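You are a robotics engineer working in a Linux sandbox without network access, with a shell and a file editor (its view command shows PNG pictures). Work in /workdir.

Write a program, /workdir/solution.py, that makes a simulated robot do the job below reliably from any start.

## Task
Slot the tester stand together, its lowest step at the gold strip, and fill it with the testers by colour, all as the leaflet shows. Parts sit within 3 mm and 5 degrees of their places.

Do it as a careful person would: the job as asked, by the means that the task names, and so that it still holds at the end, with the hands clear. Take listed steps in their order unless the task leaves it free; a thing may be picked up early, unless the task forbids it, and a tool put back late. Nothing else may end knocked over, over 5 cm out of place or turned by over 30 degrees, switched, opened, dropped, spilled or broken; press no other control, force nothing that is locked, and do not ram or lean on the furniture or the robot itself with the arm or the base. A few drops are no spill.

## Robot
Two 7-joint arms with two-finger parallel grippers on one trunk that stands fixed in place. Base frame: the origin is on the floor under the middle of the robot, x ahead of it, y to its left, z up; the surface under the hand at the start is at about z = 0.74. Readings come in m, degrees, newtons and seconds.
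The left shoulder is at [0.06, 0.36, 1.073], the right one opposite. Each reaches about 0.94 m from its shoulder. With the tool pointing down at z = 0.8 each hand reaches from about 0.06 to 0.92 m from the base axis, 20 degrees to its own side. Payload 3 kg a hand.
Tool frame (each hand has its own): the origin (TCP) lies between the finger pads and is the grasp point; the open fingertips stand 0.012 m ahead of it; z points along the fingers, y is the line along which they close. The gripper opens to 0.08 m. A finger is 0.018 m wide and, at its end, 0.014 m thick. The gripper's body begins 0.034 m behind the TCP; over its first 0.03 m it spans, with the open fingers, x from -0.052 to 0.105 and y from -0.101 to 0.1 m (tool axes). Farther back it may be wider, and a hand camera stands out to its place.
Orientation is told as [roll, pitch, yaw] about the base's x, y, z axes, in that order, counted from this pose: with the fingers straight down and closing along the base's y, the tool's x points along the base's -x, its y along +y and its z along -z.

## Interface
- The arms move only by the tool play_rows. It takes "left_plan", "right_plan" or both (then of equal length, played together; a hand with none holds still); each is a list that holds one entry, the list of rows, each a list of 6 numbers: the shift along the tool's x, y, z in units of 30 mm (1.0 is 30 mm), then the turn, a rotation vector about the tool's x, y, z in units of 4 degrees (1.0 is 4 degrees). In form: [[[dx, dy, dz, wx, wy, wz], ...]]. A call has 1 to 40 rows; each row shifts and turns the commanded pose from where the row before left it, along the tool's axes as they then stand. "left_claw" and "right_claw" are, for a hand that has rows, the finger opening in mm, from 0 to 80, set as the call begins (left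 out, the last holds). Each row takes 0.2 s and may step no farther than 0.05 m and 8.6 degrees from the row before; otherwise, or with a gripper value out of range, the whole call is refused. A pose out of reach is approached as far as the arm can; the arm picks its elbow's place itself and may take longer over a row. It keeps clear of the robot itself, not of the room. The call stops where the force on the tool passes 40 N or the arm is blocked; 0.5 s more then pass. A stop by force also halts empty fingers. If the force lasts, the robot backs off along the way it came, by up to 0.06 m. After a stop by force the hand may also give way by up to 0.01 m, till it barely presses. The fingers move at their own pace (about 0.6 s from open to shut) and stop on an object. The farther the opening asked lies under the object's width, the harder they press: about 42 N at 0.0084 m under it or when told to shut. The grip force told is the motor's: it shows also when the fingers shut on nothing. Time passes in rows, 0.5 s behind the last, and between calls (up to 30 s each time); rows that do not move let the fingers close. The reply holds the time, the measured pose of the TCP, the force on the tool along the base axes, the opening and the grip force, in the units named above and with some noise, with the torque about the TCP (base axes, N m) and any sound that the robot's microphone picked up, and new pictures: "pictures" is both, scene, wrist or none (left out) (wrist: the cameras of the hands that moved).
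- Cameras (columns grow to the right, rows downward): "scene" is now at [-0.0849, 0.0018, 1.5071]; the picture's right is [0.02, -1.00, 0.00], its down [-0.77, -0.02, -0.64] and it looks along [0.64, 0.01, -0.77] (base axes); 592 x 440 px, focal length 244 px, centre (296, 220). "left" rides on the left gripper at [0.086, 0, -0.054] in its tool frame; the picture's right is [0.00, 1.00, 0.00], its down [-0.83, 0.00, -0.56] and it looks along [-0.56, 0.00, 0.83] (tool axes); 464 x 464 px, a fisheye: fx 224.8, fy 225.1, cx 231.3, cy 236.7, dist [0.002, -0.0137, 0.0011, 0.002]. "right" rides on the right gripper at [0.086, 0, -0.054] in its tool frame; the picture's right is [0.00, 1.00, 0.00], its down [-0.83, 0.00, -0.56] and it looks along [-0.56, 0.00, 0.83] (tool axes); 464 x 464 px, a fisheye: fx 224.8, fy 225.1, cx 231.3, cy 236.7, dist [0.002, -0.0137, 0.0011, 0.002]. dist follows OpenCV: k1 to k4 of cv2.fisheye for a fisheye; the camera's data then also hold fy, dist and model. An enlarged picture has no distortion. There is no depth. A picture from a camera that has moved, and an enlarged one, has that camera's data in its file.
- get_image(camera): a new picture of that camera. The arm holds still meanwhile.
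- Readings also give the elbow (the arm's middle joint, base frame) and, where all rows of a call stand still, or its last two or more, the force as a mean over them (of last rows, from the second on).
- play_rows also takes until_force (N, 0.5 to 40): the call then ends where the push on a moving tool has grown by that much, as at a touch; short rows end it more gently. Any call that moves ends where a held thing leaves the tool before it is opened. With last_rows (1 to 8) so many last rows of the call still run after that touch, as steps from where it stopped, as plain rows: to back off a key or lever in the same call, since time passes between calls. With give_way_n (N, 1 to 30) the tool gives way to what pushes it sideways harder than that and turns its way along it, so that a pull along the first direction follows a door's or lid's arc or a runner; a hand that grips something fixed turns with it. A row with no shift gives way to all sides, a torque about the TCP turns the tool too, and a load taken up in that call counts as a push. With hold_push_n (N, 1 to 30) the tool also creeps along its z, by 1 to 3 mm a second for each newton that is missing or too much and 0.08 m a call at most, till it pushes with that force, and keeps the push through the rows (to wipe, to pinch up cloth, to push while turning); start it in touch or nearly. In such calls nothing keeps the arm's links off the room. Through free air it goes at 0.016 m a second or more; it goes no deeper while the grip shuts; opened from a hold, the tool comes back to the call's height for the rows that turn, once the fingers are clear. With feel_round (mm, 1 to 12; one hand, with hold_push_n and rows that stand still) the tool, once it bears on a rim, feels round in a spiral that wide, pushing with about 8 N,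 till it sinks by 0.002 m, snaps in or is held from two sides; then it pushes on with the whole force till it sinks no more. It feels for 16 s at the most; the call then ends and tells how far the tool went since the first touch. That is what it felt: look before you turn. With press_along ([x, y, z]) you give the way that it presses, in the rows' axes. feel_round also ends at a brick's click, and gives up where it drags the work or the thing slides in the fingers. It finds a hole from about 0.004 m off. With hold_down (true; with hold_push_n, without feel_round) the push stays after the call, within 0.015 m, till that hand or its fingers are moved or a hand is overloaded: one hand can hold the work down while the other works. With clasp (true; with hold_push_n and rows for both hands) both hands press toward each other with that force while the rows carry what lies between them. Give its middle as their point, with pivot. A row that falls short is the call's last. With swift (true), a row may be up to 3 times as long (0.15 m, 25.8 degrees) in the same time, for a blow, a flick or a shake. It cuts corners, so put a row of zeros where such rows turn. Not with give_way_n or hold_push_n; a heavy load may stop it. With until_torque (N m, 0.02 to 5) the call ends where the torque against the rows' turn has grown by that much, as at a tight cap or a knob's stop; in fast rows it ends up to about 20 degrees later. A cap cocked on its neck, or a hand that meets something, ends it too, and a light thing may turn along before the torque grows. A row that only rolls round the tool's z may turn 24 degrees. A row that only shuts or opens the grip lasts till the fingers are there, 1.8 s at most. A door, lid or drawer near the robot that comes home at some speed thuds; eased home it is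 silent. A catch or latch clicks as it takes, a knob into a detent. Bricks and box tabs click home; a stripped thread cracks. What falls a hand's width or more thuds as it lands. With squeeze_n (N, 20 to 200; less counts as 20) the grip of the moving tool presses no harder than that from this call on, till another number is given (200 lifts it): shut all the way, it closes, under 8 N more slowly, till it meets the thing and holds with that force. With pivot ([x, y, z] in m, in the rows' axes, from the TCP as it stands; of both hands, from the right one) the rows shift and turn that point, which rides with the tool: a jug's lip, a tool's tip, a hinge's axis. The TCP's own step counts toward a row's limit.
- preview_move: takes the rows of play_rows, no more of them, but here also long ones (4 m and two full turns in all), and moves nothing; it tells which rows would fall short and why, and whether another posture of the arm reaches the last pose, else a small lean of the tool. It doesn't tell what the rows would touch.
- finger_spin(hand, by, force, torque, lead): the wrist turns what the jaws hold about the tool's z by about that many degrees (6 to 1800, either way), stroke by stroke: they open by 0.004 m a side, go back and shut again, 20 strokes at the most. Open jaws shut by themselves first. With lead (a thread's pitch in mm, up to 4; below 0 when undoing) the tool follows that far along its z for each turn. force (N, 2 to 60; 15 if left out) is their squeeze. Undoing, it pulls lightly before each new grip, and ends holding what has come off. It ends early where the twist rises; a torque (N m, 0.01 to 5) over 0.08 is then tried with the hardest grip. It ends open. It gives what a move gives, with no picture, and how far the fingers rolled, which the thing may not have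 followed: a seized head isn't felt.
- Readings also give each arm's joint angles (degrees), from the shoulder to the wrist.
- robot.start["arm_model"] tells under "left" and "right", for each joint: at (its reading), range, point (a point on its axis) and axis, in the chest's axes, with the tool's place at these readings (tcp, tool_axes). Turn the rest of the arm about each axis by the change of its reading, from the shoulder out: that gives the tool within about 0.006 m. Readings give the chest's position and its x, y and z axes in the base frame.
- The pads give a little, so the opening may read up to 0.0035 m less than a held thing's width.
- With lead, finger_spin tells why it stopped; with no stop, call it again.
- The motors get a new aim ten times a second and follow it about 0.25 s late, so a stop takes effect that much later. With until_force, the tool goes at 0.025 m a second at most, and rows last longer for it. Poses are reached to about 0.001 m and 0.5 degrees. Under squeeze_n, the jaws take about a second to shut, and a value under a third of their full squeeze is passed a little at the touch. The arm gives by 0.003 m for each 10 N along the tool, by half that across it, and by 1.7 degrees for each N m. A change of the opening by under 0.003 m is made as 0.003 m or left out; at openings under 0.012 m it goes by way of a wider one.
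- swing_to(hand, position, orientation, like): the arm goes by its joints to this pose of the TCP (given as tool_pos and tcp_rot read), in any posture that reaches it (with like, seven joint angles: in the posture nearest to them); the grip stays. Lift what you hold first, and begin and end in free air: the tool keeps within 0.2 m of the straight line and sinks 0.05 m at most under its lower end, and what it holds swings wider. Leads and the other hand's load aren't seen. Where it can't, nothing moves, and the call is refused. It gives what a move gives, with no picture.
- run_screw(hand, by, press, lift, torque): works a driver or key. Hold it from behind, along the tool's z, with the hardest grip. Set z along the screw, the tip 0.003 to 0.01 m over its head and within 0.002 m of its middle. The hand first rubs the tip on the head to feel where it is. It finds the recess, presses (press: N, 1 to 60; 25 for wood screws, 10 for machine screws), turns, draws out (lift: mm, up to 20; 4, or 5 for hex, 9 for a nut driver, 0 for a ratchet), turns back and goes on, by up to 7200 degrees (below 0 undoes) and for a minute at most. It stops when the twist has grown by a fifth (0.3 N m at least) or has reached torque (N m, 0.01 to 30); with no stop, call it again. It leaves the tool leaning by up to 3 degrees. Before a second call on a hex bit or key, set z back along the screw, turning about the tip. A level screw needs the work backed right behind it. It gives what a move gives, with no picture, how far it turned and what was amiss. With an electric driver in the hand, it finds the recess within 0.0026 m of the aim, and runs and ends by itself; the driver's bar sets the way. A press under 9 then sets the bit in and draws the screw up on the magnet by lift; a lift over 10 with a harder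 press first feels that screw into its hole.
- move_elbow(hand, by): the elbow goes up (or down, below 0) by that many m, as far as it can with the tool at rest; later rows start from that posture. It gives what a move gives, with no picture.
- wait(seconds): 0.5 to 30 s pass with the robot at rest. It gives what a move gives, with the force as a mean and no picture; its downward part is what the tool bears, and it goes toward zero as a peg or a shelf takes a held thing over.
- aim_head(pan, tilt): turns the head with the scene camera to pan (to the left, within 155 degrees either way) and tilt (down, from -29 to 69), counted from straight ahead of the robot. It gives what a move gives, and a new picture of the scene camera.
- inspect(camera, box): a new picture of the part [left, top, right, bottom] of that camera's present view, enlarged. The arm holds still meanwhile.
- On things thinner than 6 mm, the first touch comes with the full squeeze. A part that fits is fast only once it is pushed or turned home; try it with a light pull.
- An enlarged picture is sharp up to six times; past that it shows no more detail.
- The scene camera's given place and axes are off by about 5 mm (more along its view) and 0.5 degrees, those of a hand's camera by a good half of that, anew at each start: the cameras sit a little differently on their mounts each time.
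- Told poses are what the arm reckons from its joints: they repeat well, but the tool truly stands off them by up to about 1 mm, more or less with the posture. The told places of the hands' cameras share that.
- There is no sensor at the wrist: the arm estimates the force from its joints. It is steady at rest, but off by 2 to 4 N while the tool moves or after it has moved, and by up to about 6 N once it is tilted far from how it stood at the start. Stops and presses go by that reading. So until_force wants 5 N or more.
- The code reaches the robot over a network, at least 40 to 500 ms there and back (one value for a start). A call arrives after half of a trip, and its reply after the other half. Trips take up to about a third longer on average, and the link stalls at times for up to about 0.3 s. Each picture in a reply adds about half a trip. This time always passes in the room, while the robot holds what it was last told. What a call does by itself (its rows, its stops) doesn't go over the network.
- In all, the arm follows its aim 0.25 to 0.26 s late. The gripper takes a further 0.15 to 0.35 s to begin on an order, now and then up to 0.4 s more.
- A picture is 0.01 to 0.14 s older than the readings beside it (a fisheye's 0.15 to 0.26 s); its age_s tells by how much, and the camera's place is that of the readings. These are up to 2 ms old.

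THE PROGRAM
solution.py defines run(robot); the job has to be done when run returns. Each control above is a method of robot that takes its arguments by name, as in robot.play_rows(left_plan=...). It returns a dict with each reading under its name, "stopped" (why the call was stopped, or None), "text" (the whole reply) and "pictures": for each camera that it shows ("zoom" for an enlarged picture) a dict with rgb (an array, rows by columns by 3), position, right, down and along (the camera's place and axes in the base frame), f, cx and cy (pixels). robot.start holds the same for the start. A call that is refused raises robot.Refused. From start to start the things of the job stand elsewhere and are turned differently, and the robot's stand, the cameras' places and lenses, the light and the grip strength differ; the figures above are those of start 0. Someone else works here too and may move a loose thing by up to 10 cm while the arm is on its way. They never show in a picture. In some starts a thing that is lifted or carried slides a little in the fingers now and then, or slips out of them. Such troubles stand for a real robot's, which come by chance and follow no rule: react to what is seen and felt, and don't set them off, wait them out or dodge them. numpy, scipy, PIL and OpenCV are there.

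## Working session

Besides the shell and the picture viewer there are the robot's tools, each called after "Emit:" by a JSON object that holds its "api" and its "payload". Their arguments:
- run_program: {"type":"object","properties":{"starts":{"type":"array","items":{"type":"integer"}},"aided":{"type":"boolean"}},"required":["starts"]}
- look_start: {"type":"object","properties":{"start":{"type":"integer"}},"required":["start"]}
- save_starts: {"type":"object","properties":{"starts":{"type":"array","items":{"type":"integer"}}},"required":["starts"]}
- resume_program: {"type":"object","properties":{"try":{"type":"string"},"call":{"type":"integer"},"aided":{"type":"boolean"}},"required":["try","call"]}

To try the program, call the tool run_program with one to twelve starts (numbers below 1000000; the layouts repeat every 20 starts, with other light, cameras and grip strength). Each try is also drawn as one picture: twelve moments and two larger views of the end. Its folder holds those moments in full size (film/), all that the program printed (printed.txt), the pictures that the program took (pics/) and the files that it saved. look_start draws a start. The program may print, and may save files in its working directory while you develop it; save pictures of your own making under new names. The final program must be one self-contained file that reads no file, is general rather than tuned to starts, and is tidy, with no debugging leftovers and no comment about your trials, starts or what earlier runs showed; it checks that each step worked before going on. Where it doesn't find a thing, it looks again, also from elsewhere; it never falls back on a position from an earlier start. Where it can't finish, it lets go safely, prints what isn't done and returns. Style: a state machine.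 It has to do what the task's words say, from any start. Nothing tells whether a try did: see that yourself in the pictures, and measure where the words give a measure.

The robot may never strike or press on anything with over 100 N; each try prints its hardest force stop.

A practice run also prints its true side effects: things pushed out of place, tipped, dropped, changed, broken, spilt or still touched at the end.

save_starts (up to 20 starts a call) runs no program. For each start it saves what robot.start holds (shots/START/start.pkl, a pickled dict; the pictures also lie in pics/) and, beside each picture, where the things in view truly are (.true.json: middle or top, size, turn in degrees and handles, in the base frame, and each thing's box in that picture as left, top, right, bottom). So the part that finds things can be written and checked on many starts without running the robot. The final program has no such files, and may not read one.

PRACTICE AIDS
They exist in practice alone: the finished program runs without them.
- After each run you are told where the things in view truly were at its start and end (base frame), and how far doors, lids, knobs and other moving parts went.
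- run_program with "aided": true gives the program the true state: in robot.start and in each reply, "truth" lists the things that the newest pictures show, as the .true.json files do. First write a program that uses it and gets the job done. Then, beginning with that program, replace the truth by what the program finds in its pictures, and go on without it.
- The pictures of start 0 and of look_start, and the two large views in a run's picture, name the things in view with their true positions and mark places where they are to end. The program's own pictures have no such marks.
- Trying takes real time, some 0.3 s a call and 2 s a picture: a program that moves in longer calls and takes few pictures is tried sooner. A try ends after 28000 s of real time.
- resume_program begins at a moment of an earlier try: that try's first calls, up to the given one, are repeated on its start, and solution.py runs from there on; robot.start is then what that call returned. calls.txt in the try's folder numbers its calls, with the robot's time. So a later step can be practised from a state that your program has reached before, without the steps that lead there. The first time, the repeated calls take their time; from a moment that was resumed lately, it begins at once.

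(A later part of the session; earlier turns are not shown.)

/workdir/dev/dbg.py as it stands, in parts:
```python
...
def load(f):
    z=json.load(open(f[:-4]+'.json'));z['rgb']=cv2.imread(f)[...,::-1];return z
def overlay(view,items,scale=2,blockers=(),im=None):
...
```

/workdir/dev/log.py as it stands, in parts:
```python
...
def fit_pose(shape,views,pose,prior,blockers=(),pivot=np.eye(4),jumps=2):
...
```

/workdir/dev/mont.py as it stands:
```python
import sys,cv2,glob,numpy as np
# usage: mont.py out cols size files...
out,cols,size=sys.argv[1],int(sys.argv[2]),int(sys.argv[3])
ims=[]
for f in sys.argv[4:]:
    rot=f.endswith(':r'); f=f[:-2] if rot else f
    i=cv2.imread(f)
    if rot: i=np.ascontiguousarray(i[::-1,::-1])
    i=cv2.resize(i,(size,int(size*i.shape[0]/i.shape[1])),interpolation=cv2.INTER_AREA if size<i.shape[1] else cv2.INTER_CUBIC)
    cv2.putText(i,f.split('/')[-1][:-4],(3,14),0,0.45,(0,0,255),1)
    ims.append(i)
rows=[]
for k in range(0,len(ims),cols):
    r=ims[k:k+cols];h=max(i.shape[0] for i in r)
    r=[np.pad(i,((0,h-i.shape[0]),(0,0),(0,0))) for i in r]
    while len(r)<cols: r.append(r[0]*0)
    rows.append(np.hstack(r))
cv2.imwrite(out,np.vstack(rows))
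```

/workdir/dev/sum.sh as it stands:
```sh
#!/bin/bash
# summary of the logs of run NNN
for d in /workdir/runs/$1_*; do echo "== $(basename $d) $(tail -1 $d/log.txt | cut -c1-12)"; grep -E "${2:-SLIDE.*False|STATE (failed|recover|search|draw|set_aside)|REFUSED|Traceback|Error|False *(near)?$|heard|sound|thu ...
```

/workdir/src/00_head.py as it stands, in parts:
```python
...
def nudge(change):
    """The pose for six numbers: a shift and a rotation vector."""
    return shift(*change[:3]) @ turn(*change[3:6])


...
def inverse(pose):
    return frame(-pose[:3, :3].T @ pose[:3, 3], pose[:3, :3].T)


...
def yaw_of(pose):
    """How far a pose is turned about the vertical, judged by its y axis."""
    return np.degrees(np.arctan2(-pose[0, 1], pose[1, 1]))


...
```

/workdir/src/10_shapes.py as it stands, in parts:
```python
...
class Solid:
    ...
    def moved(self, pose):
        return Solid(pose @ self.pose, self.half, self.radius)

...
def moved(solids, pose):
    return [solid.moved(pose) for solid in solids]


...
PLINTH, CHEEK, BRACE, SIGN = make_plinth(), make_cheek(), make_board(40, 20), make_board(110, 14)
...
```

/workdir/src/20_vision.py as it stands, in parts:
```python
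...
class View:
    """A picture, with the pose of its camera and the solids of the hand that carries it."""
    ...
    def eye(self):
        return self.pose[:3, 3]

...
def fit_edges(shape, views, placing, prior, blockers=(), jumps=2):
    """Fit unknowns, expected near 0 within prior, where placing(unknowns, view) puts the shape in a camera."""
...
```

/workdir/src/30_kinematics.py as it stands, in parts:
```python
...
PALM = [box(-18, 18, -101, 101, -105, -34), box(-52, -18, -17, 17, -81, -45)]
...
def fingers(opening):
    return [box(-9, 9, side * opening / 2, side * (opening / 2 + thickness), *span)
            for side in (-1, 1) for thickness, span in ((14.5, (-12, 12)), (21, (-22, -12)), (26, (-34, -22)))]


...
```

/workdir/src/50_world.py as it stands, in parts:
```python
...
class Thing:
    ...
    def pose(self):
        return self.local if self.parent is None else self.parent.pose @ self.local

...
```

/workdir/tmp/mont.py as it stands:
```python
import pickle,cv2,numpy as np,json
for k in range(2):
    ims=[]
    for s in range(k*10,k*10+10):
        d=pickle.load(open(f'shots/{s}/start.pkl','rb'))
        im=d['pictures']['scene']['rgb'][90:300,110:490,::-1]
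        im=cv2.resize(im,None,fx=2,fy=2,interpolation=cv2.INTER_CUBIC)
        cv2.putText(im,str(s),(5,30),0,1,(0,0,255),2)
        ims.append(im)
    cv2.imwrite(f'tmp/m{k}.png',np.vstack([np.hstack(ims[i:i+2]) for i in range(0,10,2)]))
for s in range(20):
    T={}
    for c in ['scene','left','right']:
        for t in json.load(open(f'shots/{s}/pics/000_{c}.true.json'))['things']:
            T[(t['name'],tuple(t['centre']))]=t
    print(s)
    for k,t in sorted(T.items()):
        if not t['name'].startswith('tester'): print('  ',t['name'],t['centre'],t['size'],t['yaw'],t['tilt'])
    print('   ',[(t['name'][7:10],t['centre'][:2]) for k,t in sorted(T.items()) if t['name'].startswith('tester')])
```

Emit:
{"api": "run_program", "payload": {"starts": [60,61,62,63]}}

```text
start 60: the program ran to its end; ended at 135 s after 61 calls; force stops 0; side effects: stand sign is still touched; picture: runs/012_start60/film.png
truly, at the start (base frame, m): stand plinth middle [0.588, -0.025, 0.753], turned -7.0 degrees; stepped cheek middle [0.635, -0.192, 0.82], turned 0.0 degrees; stepped cheek middle [0.635, -0.242, 0.82], turned 0.0 degrees; cross brace middle [0.634, -0.292, 0.766], turned 0.0 degrees; header sign middle [0.634, -0.342, 0.801], turned 0.0 degrees; tester pot middle [0.379, -0.222, 0.76], turned 20.0 degrees; tester pot middle [0.343, 0.102, 0.76], turned 78.0 degrees; tester pot middle [0.343, -0.374, 0.76], turned -153.0 degrees; pot shelf middle [0.561, 0.3, 0.746], turned 3.0 degrees; tester dropper middle [0.481, 0.5, 0.784], turned 134.0 degrees; tester dropper middle [0.405, -0.32, 0.784], turned -160.0 degrees; tester dropper middle [0.408, 0.093, 0.784], turned 99.0 degrees; tester dropper middle [0.409, -0.04, 0.784], turned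 -175.0 degrees; bottle shelf middle [0.566, 0.216, 0.746], turned 0.0 degrees; tester spray middle [0.394, 0.018, 0.784], turned -60.0 degrees; tester spray middle [0.588, -0.447, 0.784], turned 37.0 degrees
truly, at the end (base frame, m): stand plinth middle [0.588, -0.025, 0.753], turned -7.0 degrees; stepped cheek middle [0.482, -0.007, 0.826], turned 83.0 degrees; stepped cheek middle [0.696, -0.034, 0.826], turned 83.0 degrees; cross brace middle [0.634, -0.292, 0.766], turned 0.0 degrees; header sign middle [0.36, -0.542, 1.087], turned -90.0 degrees; tester pot middle [0.379, -0.222, 0.76], turned 20.0 degrees; tester pot middle [0.343, 0.102, 0.76], turned 78.0 degrees; tester pot middle [0.343, -0.374, 0.76], turned -153.0 degrees; pot shelf middle [0.561, 0.3, 0.746], turned 3.0 degrees; tester dropper middle [0.481, 0.5, 0.784], turned 134.0 degrees; tester dropper middle [0.405, -0.32, 0.784], turned -160.0 degrees; tester dropper middle [0.408, 0.093, 0.784], turned 99.0 degrees; tester dropper middle [0.409, -0.04, 0.784], turned -175.0 degrees; bottle shelf middle [0.566, 0.216, 0.746], turned 0.0 degrees; tester spray middle [0.394, 0.018, 0.784], turned -60.0 degrees; tester spray middle [0.588, -0.447, 0.784], turned 37.0 degrees
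Not done: cross brace, pot shelf, middle shelf, top shelf, header sign, pink spray, purple spray, teal spray, black spray, brown dropper, red dropper, orange dropper, blue dropper, white pot, yellow pot, green pot

start 61: the program ran to its end; ended at 212 s after 88 calls; force stops 1, the hardest at 40 N; side effects: stand sign is still touched; picture: runs/012_start61/film.png
truly, at the start (base frame, m): stand plinth middle [0.722, 0.112, 0.753], turned -92.0 degrees; stepped cheek middle [0.706, -0.13, 0.82], turned 16.0 degrees; stepped cheek middle [0.719, -0.178, 0.82], turned 16.0 degrees; cross brace middle [0.733, -0.226, 0.766], turned 16.0 degrees; header sign middle [0.747, -0.274, 0.801], turned 16.0 degrees; tester pot middle [0.528, 0.037, 0.76], turned -57.0 degrees; tester pot middle [0.433, 0.261, 0.76], turned 125.0 degrees; tester pot middle [0.461, -0.334, 0.76], turned -69.0 degrees; pot shelf middle [0.695, 0.416, 0.746], turned 1.0 degrees; tester dropper middle [0.779, 0.581, 0.784], turned -26.0 degrees; tester dropper middle [0.5, -0.138, 0.784], turned -74.0 degrees; tester dropper middle [0.473, -0.027, 0.784], turned -34.0 degrees; tester dropper middle [0.423, 0.359, 0.784], turned 79.0 degrees; bottle shelf middle [0.691, 0.311, 0.746], turned 2.0 degrees; tester spray middle [0.615, 0.581, 0.784], turned 174.0 degrees; tester spray middle [0.441, -0.208, 0.784], turned -9.0 degrees
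truly, at the end (base frame, m): stand plinth middle [0.67, 0.093, 0.753], turned -93.0 degrees; stepped cheek middle [0.68, 0.201, 0.826], turned -3.0 degrees; stepped cheek middle [0.67, -0.015, 0.826], turned -2.0 degrees; cross brace middle [0.733, -0.226, 0.766], turned 16.0 degrees; header sign middle [0.36, -0.546, 1.087], turned 90.0 degrees; tester pot middle [0.445, 0.099, 0.76], turned -71.0 degrees; tester pot middle [0.433, 0.261, 0.76], turned 125.0 degrees; tester pot middle [0.461, -0.334, 0.76], turned -69.0 degrees; pot shelf middle [0.695, 0.416, 0.746], turned 1.0 degrees; tester dropper middle [0.779, 0.581, 0.784], turned -26.0 degrees; tester dropper middle [0.5, -0.138, 0.784], turned -74.0 degrees; tester dropper middle [0.473, -0.027, 0.784], turned -34.0 degrees; tester dropper middle [0.423, 0.359, 0.784], turned 79.0 degrees; bottle shelf middle [0.691, 0.311, 0.746], turned 2.0 degrees; tester spray middle [0.615, 0.581, 0.784], turned 174.0 degrees; tester spray middle [0.441, -0.208, 0.784], turned -9.0 degrees
Not done: cross brace, pot shelf, middle shelf, top shelf, header sign, pink spray, purple spray, teal spray, black spray, brown dropper, red dropper, orange dropper, blue dropper, white pot, yellow pot, green pot

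start 62: the program ran to its end; ended at 125 s after 61 calls; force stops 0; side effects: stand sign is still touched; picture: runs/012_start62/film.png
truly, at the start (base frame, m): stand plinth middle [0.591, 0.016, 0.753], turned -101.0 degrees; stepped cheek middle [0.59, -0.181, 0.82], turned 2.0 degrees; stepped cheek middle [0.592, -0.231, 0.82], turned 2.0 degrees; cross brace middle [0.594, -0.281, 0.766], turned 2.0 degrees; header sign middle [0.596, -0.331, 0.801], turned 2.0 degrees; tester pot middle [0.433, -0.407, 0.76], turned -12.0 degrees; tester pot middle [0.34, 0.242, 0.76], turned -74.0 degrees; tester pot middle [0.373, -0.21, 0.76], turned 105.0 degrees; pot shelf middle [0.589, 0.322, 0.746], turned -1.0 degrees; tester dropper middle [0.413, 0.209, 0.784], turned -92.0 degrees; tester dropper middle [0.642, -0.395, 0.784], turned -61.0 degrees; tester dropper middle [0.346, -0.117, 0.784], turned 28.0 degrees; tester dropper middle [0.413, -0.121, 0.784], turned 5.0 degrees; bottle shelf middle [0.589, 0.222, 0.746], turned 2.0 degrees; tester spray middle [0.41, -0.046, 0.784], turned -177.0 degrees; tester spray middle [0.513, -0.436, 0.784], turned -116.0 degrees
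truly, at the end (base frame, m): stand plinth middle [0.591, 0.016, 0.753], turned -101.0 degrees; stepped cheek middle [0.618, 0.121, 0.826], turned -11.0 degrees; stepped cheek middle [0.574, -0.091, 0.826], turned -11.0 degrees; cross brace middle [0.594, -0.281, 0.766], turned 2.0 degrees; header sign middle [0.361, -0.545, 1.086], turned 89.0 degrees; tester pot middle [0.433, -0.407, 0.76], turned -12.0 degrees; tester pot middle [0.34, 0.242, 0.76], turned -74.0 degrees; tester pot middle [0.373, -0.21, 0.76], turned 105.0 degrees; pot shelf middle [0.589, 0.322, 0.746], turned -1.0 degrees; tester dropper middle [0.413, 0.209, 0.784], turned -92.0 degrees; tester dropper middle [0.642, -0.395, 0.784], turned -61.0 degrees; tester dropper middle [0.346, -0.117, 0.784], turned 28.0 degrees; tester dropper middle [0.413, -0.121, 0.784], turned 5.0 degrees; bottle shelf middle [0.589, 0.222, 0.746], turned 2.0 degrees; tester spray middle [0.41, -0.046, 0.784], turned -177.0 degrees; tester spray middle [0.513, -0.436, 0.784], turned -116.0 degrees
Not done: cross brace, pot shelf, middle shelf, top shelf, header sign, pink spray, purple spray, teal spray, black spray, brown dropper, red dropper, orange dropper, blue dropper, white pot, yellow pot, green pot

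start 63: the program ran to its end; ended at 172 s after 101 calls; force stops 0; side effects: stand cheek is still touched; picture: runs/012_start63/film.png
truly, at the start (base frame, m): stand plinth middle [0.606, 0.054, 0.753], turned 82.0 degrees; stepped cheek middle [0.585, -0.135, 0.82], turned 0.0 degrees; stepped cheek middle [0.585, -0.185, 0.82], turned 0.0 degrees; cross brace middle [0.585, -0.235, 0.766], turned 0.0 degrees; header sign middle [0.585, -0.285, 0.801], turned 0.0 degrees; tester pot middle [0.366, -0.243, 0.76], turned 164.0 degrees; tester pot middle [0.414, 0.079, 0.76], turned 178.0 degrees; tester pot middle [0.397, -0.157, 0.76], turned -120.0 degrees; pot shelf middle [0.578, 0.356, 0.746], turned -2.0 degrees; tester dropper middle [0.402, 0.309, 0.784], turned -134.0 degrees; tester dropper middle [0.412, -0.337, 0.784], turned -33.0 degrees; tester dropper middle [0.361, -0.091, 0.784], turned -93.0 degrees; tester dropper middle [0.431, -0.042, 0.784], turned 69.0 degrees; bottle shelf middle [0.566, 0.257, 0.746], turned -4.0 degrees; tester spray middle [0.409, 0.016, 0.784], turned 133.0 degrees; tester spray middle [0.624, -0.36, 0.784], turned -44.0 degrees
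truly, at the end (base frame, m): stand plinth middle [0.606, 0.054, 0.753], turned 82.0 degrees; stepped cheek middle [0.588, -0.052, 0.826], turned 172.0 degrees; stepped cheek middle [0.36, 0.617, 1.118], turned -90.0 degrees; cross brace middle [0.585, -0.235, 0.766], turned 0.0 degrees; header sign middle [0.585, -0.285, 0.801], turned 0.0 degrees; tester pot middle [0.366, -0.243, 0.76], turned 164.0 degrees; tester pot middle [0.414, 0.079, 0.76], turned 178.0 degrees; tester pot middle [0.397, -0.157, 0.76], turned -120.0 degrees; pot shelf middle [0.578, 0.356, 0.746], turned -2.0 degrees; tester dropper middle [0.402, 0.309, 0.784], turned -134.0 degrees; tester dropper middle [0.412, -0.337, 0.784], turned -33.0 degrees; tester dropper middle [0.361, -0.091, 0.784], turned -93.0 degrees; tester dropper middle [0.431, -0.042, 0.784], turned 69.0 degrees; bottle shelf middle [0.566, 0.257, 0.746], turned -4.0 degrees; tester spray middle [0.409, 0.016, 0.784], turned 133.0 degrees; tester spray middle [0.624, -0.36, 0.784], turned -44.0 degrees
Not done: right cheek, cross brace, pot shelf, middle shelf, top shelf, header sign, pink spray, purple spray, teal spray, black spray, brown dropper, red dropper, orange dropper, blue dropper, white pot, yellow pot, green pot
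```

```bash
cd /workdir && dev/sum.sh 012 'SLIDE|STATE (failed|recover|search|draw|set_aside|hand)|REFUSED|Traceback|Error|False *(near)?$|STOP' 200 22; tail -12 runs/012_start60/log.txt | cut -c1-200
```

```text
== 012_start60 134.7 #61 ST
 47.7 #21    find left cheek False  
 47.7 #21    find right cheek False  
 47.7 #21    find cross brace False  
 47.7 #21    find header sign False  
 78.6 #33     play_ r 4 {'until_force': 9} [485.2  17.  842. ] [  0.  -20.   82.6] F [-2.   1.8  1.2] gap 8.7 STOP the force on the tool changed by as much as was asked 
 79.8 #34    SLIDE left cheek r True end-home [ 0.3 -0.6  1.2] miss 1.4 fails 0
108.7 #50    SLIDE right cheek r True end-home [0.1 0.5 0.5] miss 2.2 fails 0
112.5 #52 STATE take header sign right turn 180 grip [0] seating False
== 012_start61 211.4 #88 ST
 51.7 #21    find left cheek False  
 51.7 #21    find right cheek False  
 51.7 #21    find cross brace False  
 51.7 #21    find header sign False  
 51.7 #21 STATE set_aside white pot
 51.7 #21 STATE take white pot right turn 15 grip [0] seating False
 69.8 #24    find red dropper False  near
 78.2 #28 STATE put white pot right turn 15 grip [0] seating False
 89.2 #34     play_ r 1 {'until_force': 9} [443.4 100.  771.3] [ -0.4 -20.9   0.3] F [ 0.9 -0.2  1. ] gap 39.3 STOP the force on the tool changed by as much as was asked 
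 89.2 #34    SLIDE white pot r True end-home [-0.   0.5  1.2] miss -1.0 fails 0
 92.7 #36 STATE draw_plinth
107.9 #42     play_ l 1 {'until_force': 8} [721.7 112.2 778. ] [  0.    0.1 -92. ] F [-1.2 -0.1  2. ] gap 80.0 STOP the force on the tool changed by as much as was asked 
112.3 #44     play_ l 8 {'hold_push_n': 28} [675.1  95.6 778.4] [ -0.2   0.  -92. ] F [-1.1 -2.4  0.2] gap 80.0 STOP the force on the tool passed its limit at 40 N (the readings are from after the sto
112.3 #44 STATE recover
112.3 #44 STATE draw_plinth
147.1 #60     play_ l 4 {'until_force': 9} [703.7 199.6 842.4] [  0.  -19.9  -2.6] F [-1.8 -1.2  0.9] gap 8.6 STOP the force on the tool changed by as much as was asked stops so far: 1, the hardest at
148.5 #61    SLIDE left cheek l True end-home [ 0.2 -0.1  0.8] miss 0.8 fails 0
181.8 #77    SLIDE right cheek r True end-home [-0.1 -0.1  1. ] miss 1.3 fails 0
186.9 #79 STATE take header sign right turn 0 grip [0] seating False
== 012_start62 125.3 #61 ST
 42.9 #21    find left cheek False  
 42.9 #21    find right cheek False  
 42.9 #21    find cross brace False  
 42.9 #21    find header sign False  
 71.7 #34    SLIDE left cheek r True end-home [-0.   0.4  0.9] miss 0.9 fails 0
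 97.3 #49     play_ r 4 {'until_force': 9} [596.8 -94.5 841.8] [ -0.2 -19.7 -11.2] F [ 1.3 -0.5  2.6] gap 8.7 STOP the force on the tool changed by as much as was asked 
 98.5 #50    SLIDE right cheek r True end-home [0.  0.2 0.1] miss 0.8 fails 0
102.0 #52 STATE take header sign right turn 0 grip [0] seating False
== 012_start63 172.4 #101 S
 41.0 #21    find left cheek False  
 41.0 #21    find right cheek False  
 41.0 #21    find cross brace False  
 41.0 #21    find header sign False  
 71.2 #33     play_ r 4 {'until_force': 9} [563.7 -48.7 842.2] [  0.1 -20.1 172.3] F [-5.1  0.   2. ] gap 8.9 STOP the force on the tool changed by as much as was asked 
 72.1 #34    SLIDE left cheek r True end-home [-0.2  0.6  0.6] miss 1.5 fails 0
103.4 #48 STATE failed right cheek
111.1 #54     play_ l 4 {'until_force': 9} [609.3 166.4 856. ] [ -0.1 -20.3 172.5] F [-2.1  0.1  1.5] gap 8.9 STOP the force on the tool changed by as much as was asked 
112.1 #55    SLIDE right cheek l False end-home [ 1.7 -0.7 11.8] miss 13.5 fails 1
113.7 #56 STATE failed right cheek
118.2 #60    find plinth False  near
118.2 #60 STATE failed right cheek
126.3 #66     play_ l 4 {'until_force': 9} [610.8 165.4 856. ] [  0.  -21.7 171.7] F [-0.4  0.9  1.1] gap 8.9 STOP the force on the tool changed by as much as was asked 
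127.3 #67    SLIDE right cheek l False end-home [ 3.7 -1.4 12.5] miss 13.1 fails 3
128.9 #68 STATE failed right cheek
136.7 #74     play_ l 4 {'until_force': 9} [613.7 165.6 856.5] [  0.2 -22.4 172.2] F [-0.7  0.3 -0.8] gap 8.9 STOP the force on the tool changed by as much as was asked 
137.7 #75    SLIDE right cheek l False end-home [ 4.9 -1.7 12.4] miss 14.5 fails 4
139.3 #76 STATE failed right cheek
146.8 #82     play_ l 4 {'until_force': 9} [612.5 167.8 855.4] [ -0.2 -24.3 172.3] F [-2.   0.4  1. ] gap 8.9 STOP the force on the tool changed by as much as was asked 
147.8 #83    SLIDE right cheek l False end-home [ 5.2  0.3 12. ] miss 16.4 fails 5
149.4 #84 STATE failed right cheek
157.0 #90     play_ l 4 {'until_force': 9} [613.1 166.3 855.3] [  0.1 -25.2 172.3] F [-1.1  0.1 -0.8] gap 8.9 STOP the force on the tool changed by as much as was asked 
125.4 #59 STATE choose
125.4 #59 STATE choose
125.4 #59 STATE choose
125.4 #59 STATE choose
125.4 #59 STATE choose
125.4 #59 STATE choose
125.4 #59 STATE choose
125.4 #59 STATE choose
125.4 #59 STATE finish
132.0 #60     play_ r 1  [ 691.7 -342.7  893.1] [  0.1 -20.2 179.7] F [-1.3  2.4 -1.5] gap 5.7  
134.7 #61     swing r 0  [ 359.5 -599.7 1130.1] [  0.2 -19.7  90.1] F [-1.7  1.6 -0.3] gap 6.0  
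134.7 #61 STATE report
```

```bash
cd /workdir && grep -E "corr" runs/012_start6*/log.txt | cut -c1-220; sed -n '/STATE take right cheek/,$p' runs/012_start63/log.txt | head -64 | cut -c1-170; ls runs/012_start63/ov*
```

```text
runs/012_start60/log.txt: 47.7 #21 corr [array([-1.3,  0.4, -1.6, -0.2, -0.3, -0.1]), array([-1.9,  1.4,  2.9, -0. , -0.1, -0.1])] [ 2.5 -1.3 -4.6  0.3  0.1 -0. ] plinth [588.8 -25.9 766.   -7.4]
runs/012_start61/log.txt: 51.7 #21 corr [array([ 0.9,  1.1, -1.9, -0.1, -0. , -0.1]), array([ 0.4, -0.2,  1.2, -0. ,  0.1, -0.1])] [-1.5  7.3 -3.7  0.2  0.2 -0. ] plinth [721.6 112.5 766.  -91.9]
runs/012_start62/log.txt: 42.9 #21 corr [array([-0.2, -2.1,  5.6, -0.1,  0.2,  0.1]), array([ 2.5, -0.7,  2.9,  0.2,  0.1, -0. ])] [-4.   1.9 -4.1  0.2  0.2  0.2] plinth [ 590.8   15.7  766.  -101.5]
runs/012_start63/log.txt: 41.0 #21 corr [array([ 1.4, -1.6,  3.2,  0.1, -0.1, -0.1]), array([-1.2, -0.7,  2.3, -0.3,  0.1, -0.1])] [ 1.5 -5.3 -9.2  0.2  0.1 -0.3] plinth [606.9  53.7 766.   82.3]
 75.5 #36 STATE take right cheek left turn 0 grip [0] seating True
 79.3 #37     swing r 0  [ 359.7 -599.6 1129.9] [ 0.  -0.1 -0.2] F [-0.5  0.  -1.1] gap 16.8  
 82.0 #38     swing l 0  [ 667.4  341.6 1080.4] [ 7.1 -7.1  1.4] F [-0.3 -0.2  0.7] gap 79.9  
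 84.8 #39     swing l 0  [ 610.  -185.4  910.2] [ -0.2 -20.   -0.2] F [-1.9  1.6  0.6] gap 79.9  
 86.0 #40     play_ l 3 {'left_claw': 26.0} [ 610.4 -185.5  884.7] [  0.  -19.9  -0.2] F [-1.4  0.4  1.4] gap 26.4  
 86.0 #40    LOOK left 40
 86.0 #40       fit group11 pr 5.0 d [-9.4 -0.6 -0.   0.   0.   0.4] q 0.60 479
 86.0 #40       fit SPRAY pr 5.0 d [-8.   6.6 -0.  -0.  -0.   0. ] q 0.65 20
 87.2 #41     play_ l 2  [ 600.1 -186.2  872.4] [  0.  -19.9  -0.1] F [-0.9 -0.2  1.4] gap 26.4  
 89.2 #42     play_ l 1 {'until_force': 10} [ 600.5 -185.7  836.5] [  0.  -19.9  -0.2] F [-1.3  0.7  2.8] gap 26.4  
 90.3 #43     play_ l 1 {'left_claw': 0.0} [ 600.6 -185.6  836.3] [  0.  -19.9   0.2] F [-1.4  0.5  2.4] gap 8.9  
 91.5 #44     play_ l 3  [ 600.5 -185.9  860.9] [  0.  -19.9   0.2] F [-0.1  1.9 -2.2] gap 8.9  
 91.5 #44 STATE put right cheek left turn 0 grip [0] seating True
 93.9 #45     play_ l 4  [ 599.6 -186.3 1010.6] [  0.  -19.9   0.1] F [-0.1  0.2 -0.5] gap 8.9  
100.0 #46     swing l 0  [ 592.4  163.8 1011.2] [  0.  -19.9 172.4] F [-1.7 -1.  -0.7] gap 8.9  
100.9 #47     play_ l 2  [ 592.4  163.7 1011.3] [  0.1 -19.9 172.5] F [-1.7 -1.  -0.8] gap 8.9  
100.9 #47    LOOK left 47
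100.9 #47       fit CHEEK pr 1.2 d [-2.3 -0.9  3.1  0.1  0.4 -0.1] q 0.70 131
100.9 #47       fit CHEEK pr 5 d [-2.4 -0.9  3.3  0.1  0.5 -0.1] q 0.73 131
100.9 #47       fit group9 pr 5.0 d [ 4.5 -9.7 -0.  -0.  -0.  -0.1] q 0.61 409
100.9 #47       fit group1 pr 1.2 d [-3.   0.  -0.3  0.  -0.  -0.1] q 0.95 97
103.4 #48     play_ l 8  [605.  162.7 872. ] [  0.1 -20.3 171.9] F [-2.5  0.  -0.2] gap 8.9  
103.4 #48    LOOK left 48
103.4 #48       fit CHEEK pr 1.2 d [-0.1 -0.1 -0.2 -0.  -0.   0. ] q 0.73 131
103.4 #48       fit CHEEK pr 5 d [-0.1 -0.1 -0.2 -0.  -0.   0. ] q 0.73 131
103.4 #48       fit group9 pr 5.0 d [ 0.4 -1.4 -0.  -0.  -0.  -0.1] q 0.63 229
103.4 #48       fit group1 pr 1.2 d [-0.   0.2 -0.1 -0.  -0.  -0.1] q 0.65 147
103.4 #48 STATE failed right cheek
103.4 #48 STATE choose
103.4 #48 STATE put right cheek left turn 0 grip [0] seating True
104.5 #49     play_ l 1  [604.8 163.3 896.5] [  0.1 -20.5 172. ] F [-1.6 -0.9 -0.8] gap 8.9  
105.3 #50     swing l 0  [607.5 166.8 897.9] [  0.1 -20.4 172. ] F [-2.3 -1.5 -1. ] gap 8.9  
106.2 #51     play_ l 2  [607.5 166.5 898.1] [  0.1 -20.3 172. ] F [-2.2 -1.6 -1. ] gap 8.9  
106.2 #51    LOOK left 51
106.2 #51       fit CHEEK pr 1.2 d [-0.7  0.1  0.5  0.1 -0.4  0. ] q 0.74 129
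106.2 #51       fit CHEEK pr 5 d [ 0.1  0.1 -0.   0.1  0.   0.1] q 0.73 131
106.2 #51       fit group9 pr 5.0 d [ 0.4 -0.1 -0.  -0.   0.   0.1] q 0.61 260
106.2 #51       fit group1 pr 1.2 d [-4.  -0.3  0.1 -0.   0.   0.4] q 0.88 155
107.9 #52     play_ l 4  [607.4 162.4 872.8] [  0.1 -19.8 172.5] F [-1.1  0.7 -1. ] gap 8.9  
107.9 #52    LOOK left 52
107.9 #52       fit CHEEK pr 1.2 d [ 0.7 -0.1 -0.6 -0.   0.3 -0. ] q 0.76 131
107.9 #52       fit CHEEK pr 5 d [ 0.7 -0.1 -0.6 -0.   0.4 -0. ] q 0.76 131
107.9 #52       fit group9 pr 5.0 d [ 0.2  0.1 -0.  -0.   0.   0.1] q 0.65 240
107.9 #52       fit group1 pr 1.2 d [ 0.1 -0.3  0.2 -0.  -0.  -0. ] q 0.65 150
109.1 #53     play_ l 2  [610.  166.8 870.8] [  0.1 -23.9 172.4] F [-2.4 -0.4 -0.2] gap 8.9  
111.1 #54     play_ l 4 {'until_force': 9} [609.3 166.4 856. ] [ -0.1 -20.3 172.5] F [-2.1  0.1  1.5] gap 8.9 STOP the force on the tool changed by as much as was asked 
112.1 #55     play_ l 2  [609.  166.4 856. ] [  0.  -20.3 172.4] F [-1.8  0.6 -0.6] gap 8.9  
112.1 #55    LOOK left 55
112.1 #55       fit CHEEK pr 1.2 d [ 0.  -0.  -0.1 -0.1  0.4 -0. ] q 0.80 131
112.1 #55       fit CHEEK pr 5 d [ 0.  -0.1 -0.1 -0.1  0.5 -0. ] q 0.79 131
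112.1 #55       fit group9 pr 5.0 d [ 0.7 -0.6 -0.  -0.  -0.  -0. ] q 0.56 197
112.1 #55       fit group1 pr 1.2 d [-1.4  0.9 -0.6 -0.  -0.  -0.1] q 0.64 152
112.1 #55    SLIDE right cheek l False end-home [ 1.7 -0.7 11.8] miss 13.5 fails 1
113.7 #56     play_ l 4  [609.4 165.8 890.2] [  0.  -20.2 172.4] F [-2.  -0.3 -1.7] gap 8.9  
113.7 #56 STATE failed right cheek
113.7 #56 STATE choose
113.7 #56 STATE put right cheek left turn 0 grip [0] seating True
114.5 #57     play_ l 1  [609.1 166.2 914.7] [  0.  -20.3 172.4] F [-1.5  0.5 -2. ] gap 8.9  
115.3 #58     swing l 0  [608.4 167.3 915. ] [  0.  -20.3 172.4] F [-1.4  0.2 -1.8] gap 8.9  
116.3 #59     play_ l 2  [607.4 167.4 914.7] [  0.1 -20.8 172.3] F [-1.8  0.6 -1.4] gap 8.9  
116.3 #59    LOOK left 59
116.3 #59       fit CHEEK pr 1.2 d [-0.   0.1  0.2  0.1  0.1 -0. ] q 0.76 131
116.3 #59       fit CHEEK pr 5 d [-0.   0.1  0.2  0.2  0.1 -0. ] q 0.76 131
116.3 #59       fit group9 pr 5.0 d [-4.3  1.6 -0.  -0.  -0.  -0.6] q 0.53 348
runs/012_start63/ov_023.jpg
runs/012_start63/ov_030.jpg
runs/012_start63/ov_031.jpg
runs/012_start63/ov_034.jpg
runs/012_start63/ov_036.jpg
runs/012_start63/ov_040.jpg
runs/012_start63/ov_047.jpg
runs/012_start63/ov_048.jpg
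runs/012_start63/ov_051.jpg
runs/012_start63/ov_052.jpg
runs/012_start63/ov_055.jpg
runs/012_start63/ov_059.jpg
runs/012_start63/ov_060.jpg
runs/012_start63/ov_063.jpg
runs/012_start63/ov_064.jpg
runs/012_start63/ov_067.jpg
runs/012_start63/ov_071.jpg
runs/012_start63/ov_072.jpg
runs/012_start63/ov_075.jpg
runs/012_start63/ov_079.jpg
runs/012_start63/ov_080.jpg
runs/012_start63/ov_083.jpg
runs/012_start63/ov_087.jpg
runs/012_start63/ov_088.jpg
runs/012_start63/ov_091.jpg
runs/012_start63/ov_095.jpg
runs/012_start63/ov_096.jpg
runs/012_start63/ov_099.jpg
```

```bash
cd /workdir && python3 dev/mont.py tmp/m.jpg 2 800 runs/012_start63/ov_040.jpg runs/012_start63/ov_047.jpg runs/012_start63/ov_052.jpg runs/012_start63/ov_055.jpg; ls runs/012_start63/pics | head -30 | tr '\n' ' '
```

```text
000_left.json 000_left.png 000_right.json 000_right.png 000_scene.json 000_scene.png 003_scene.json 003_scene.png 004_zoom.json 004_zoom.png 005_zoom.json 005_zoom.png 008_left.json 008_left.png 010_left.json 010_left.png 013_left.json 013_left.png 018_right.json 018_right.png 021_right.json 021_right.png 024_right.json 024_right.png 029_right.json 029_right.png 038_right.json 038_right.png 039_right.json 039_right.png 
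```

View /workdir/tmp/m.jpg

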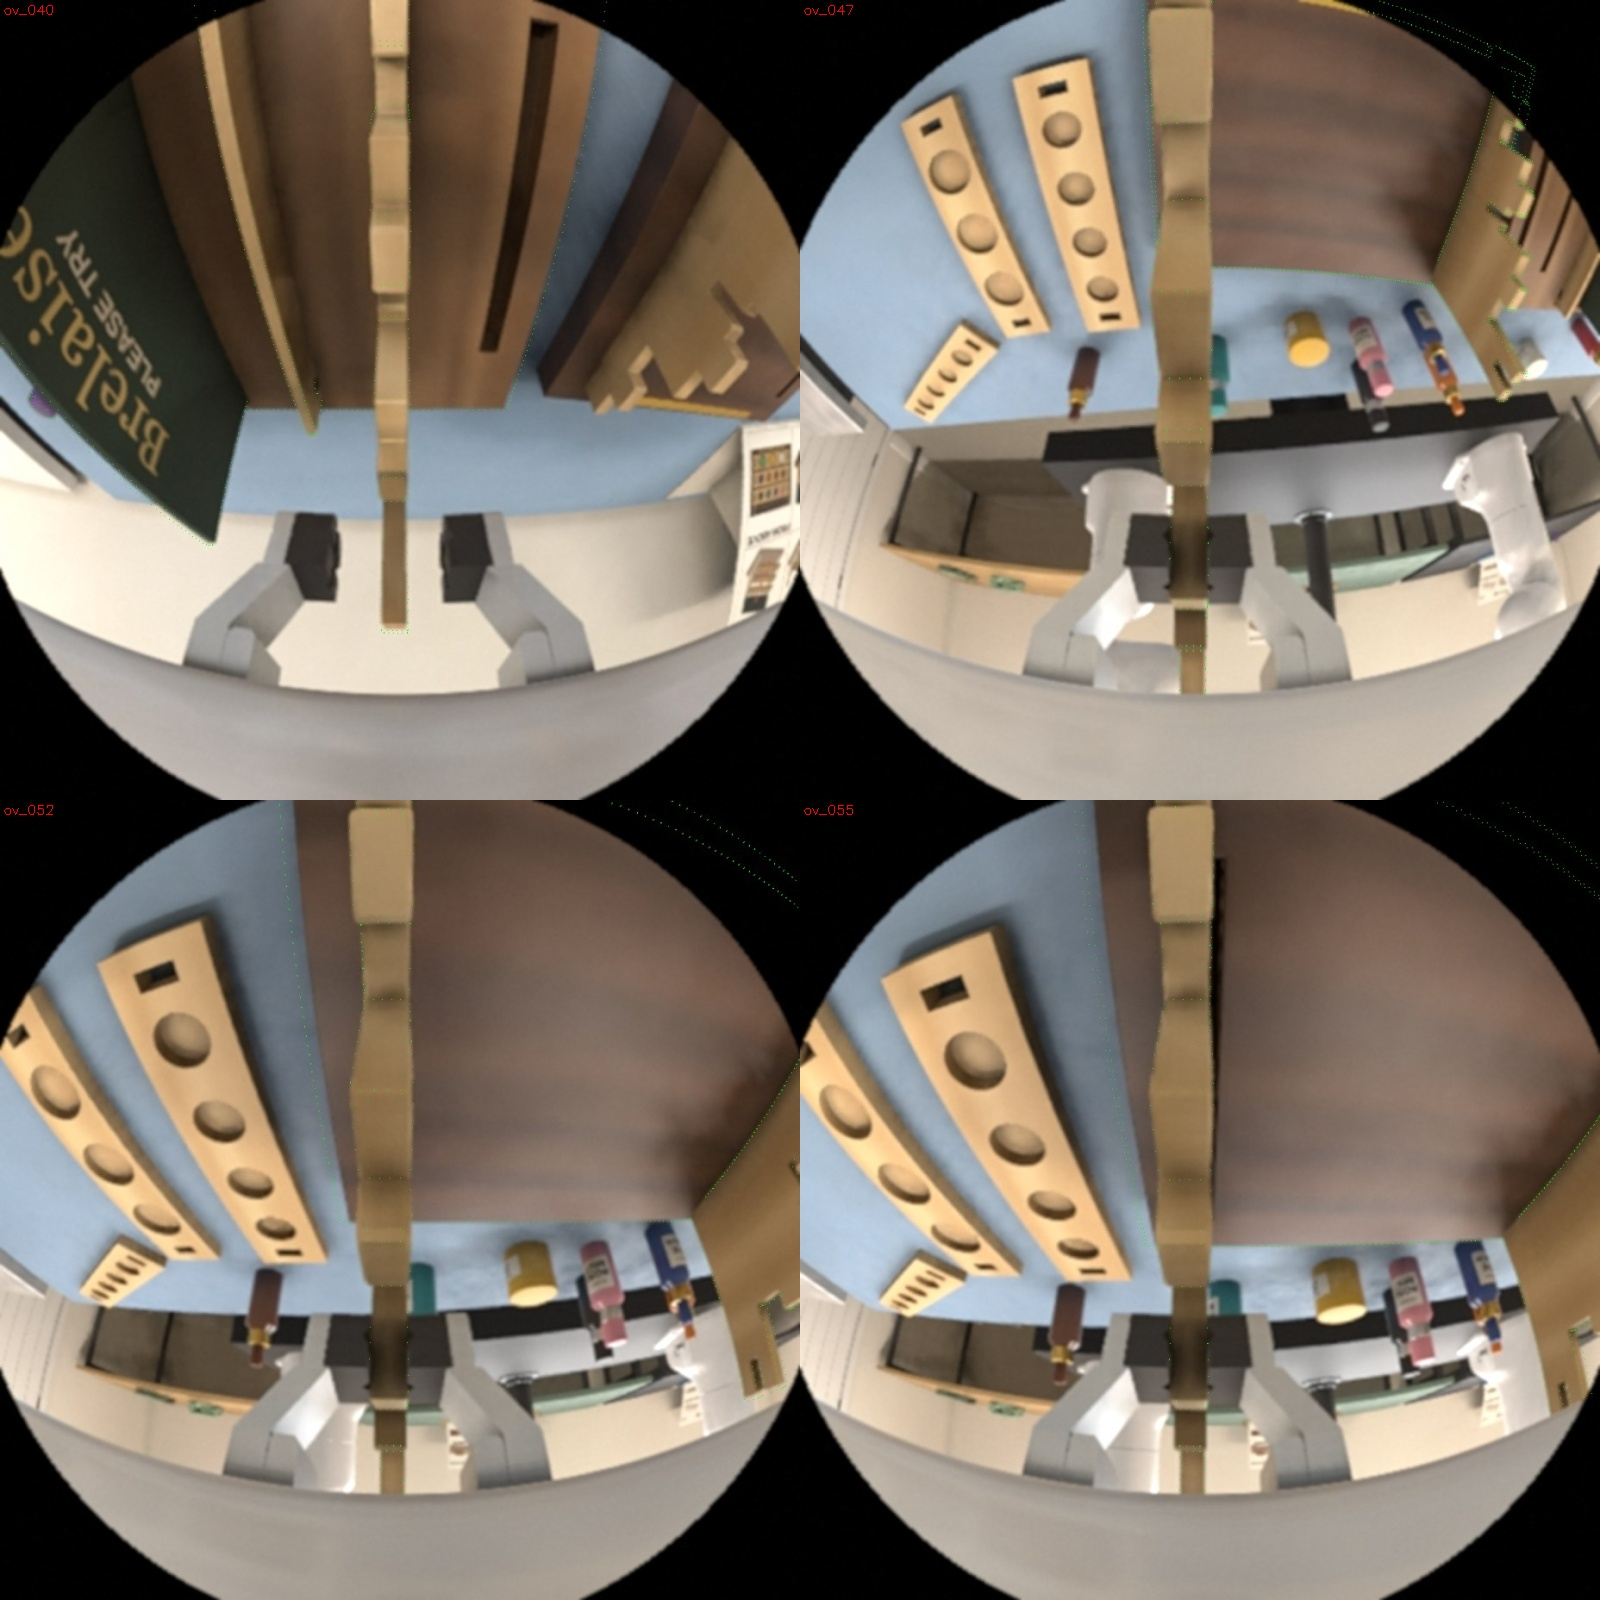

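```bash
cd /workdir && cat runs/012_start63/pics/008_left.json | head -c 700; echo; cat > tmp/cal.py <<'EOF'
exec(open('/workdir/dev/dbg.py').read())
np.set_printoptions(precision=2,suppress=True,linewidth=200)
d=sys.argv[1]; side=sys.argv[2]
fs=sorted(glob.glob(d+f'/pics/0[0-3]*_{side}.png'))[1:4]
sts=sorted(glob.glob(d+'/st_*.pkl')); sts=sts[:3] if side=='left' else sts[3:6]
S=[pickle.load(open(f,'rb')) for f in sts]
views=[View(load(f),np.eye(4),moved(fingers(s['tools'][side][1])+PALM,s['tools'][side][0])) for f,s in zip(fs,S)]
P0=S[0]['things'][0][1]; print(P0[:3,3],yaw_of(P0))
f=fit_pose(PLINTH,views,P0,(8,8,0,0,0,3.2)); print(f.pose[:3,3],yaw_of(f.pose),f.quality); P=f.pose
for pr in (2.5,5):
  for it in range(2):
    c,q,n=fit_edges(PLINTH,views,lambda c,v: inverse(v.told@nudge(c[:6]))@P@nudge(c[6:]),(pr,pr,pr,.4,.4,.4,2,2,.67*it,0,0,.5)); print(pr,c,q,n)
c,q,n=fit_edges(PLINTH,views,lambda c,v: inverse(v.told@nudge(c[:6]))@P@nudge(c[6:]),(2.5,2.5,2.5,.4,.4,.4,2,2,.67,0,0,.5))
ims=[]
for v in views:
    v.pose=v.told@nudge(c[:6]); ims.append(overlay(v,[(PLINTH,P@nudge(c[6:]),(0,255,0))]))
cv2.imwrite('tmp/m.jpg',np.hstack([im[:700,100:830] for im in ims]))
EOF
python3 tmp/cal.py runs/012_start63 left
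```

```text
{"position": [0.542, 0.0486, 1.0041], "right": [-0.1806, 0.9836, -0.0006], "down": [0.8963, 0.1649, 0.4117], "along": [0.405, 0.0738, -0.9113], "f": 224.8, "cx": 231.3, "cy": 236.7, "fy": 225.1, "dist": [0.002, -0.0137, 0.0011, 0.002], "model": "fisheye", "age_s": 0.197}
[591.64  57.72 766.  ] 81.97479851361798
[605.65  60.3  766.  ] 82.49961011865861 0.35397692774741957
2.5 [ 1.44 -1.68  3.48  0.09 -0.09 -0.09 -0.9   2.66  0.   -0.   -0.   -0.06] 0.7486338797814208 1647
2.5 [ 1.43 -1.58  3.24  0.09 -0.09 -0.09 -0.9   2.66  0.26 -0.   -0.   -0.06] 0.7486338797814208 1647
5 [ 3.18  4.05  6.22 -0.03 -0.01 -0.11 -6.5  -2.76  0.   -0.    0.    0.01] 0.9878567091681846 1647
5 [ 1.59 -1.75  3.41  0.07 -0.12 -0.09 -0.91  2.66  0.07 -0.   -0.   -0.07] 0.7486338797814208 1647
```

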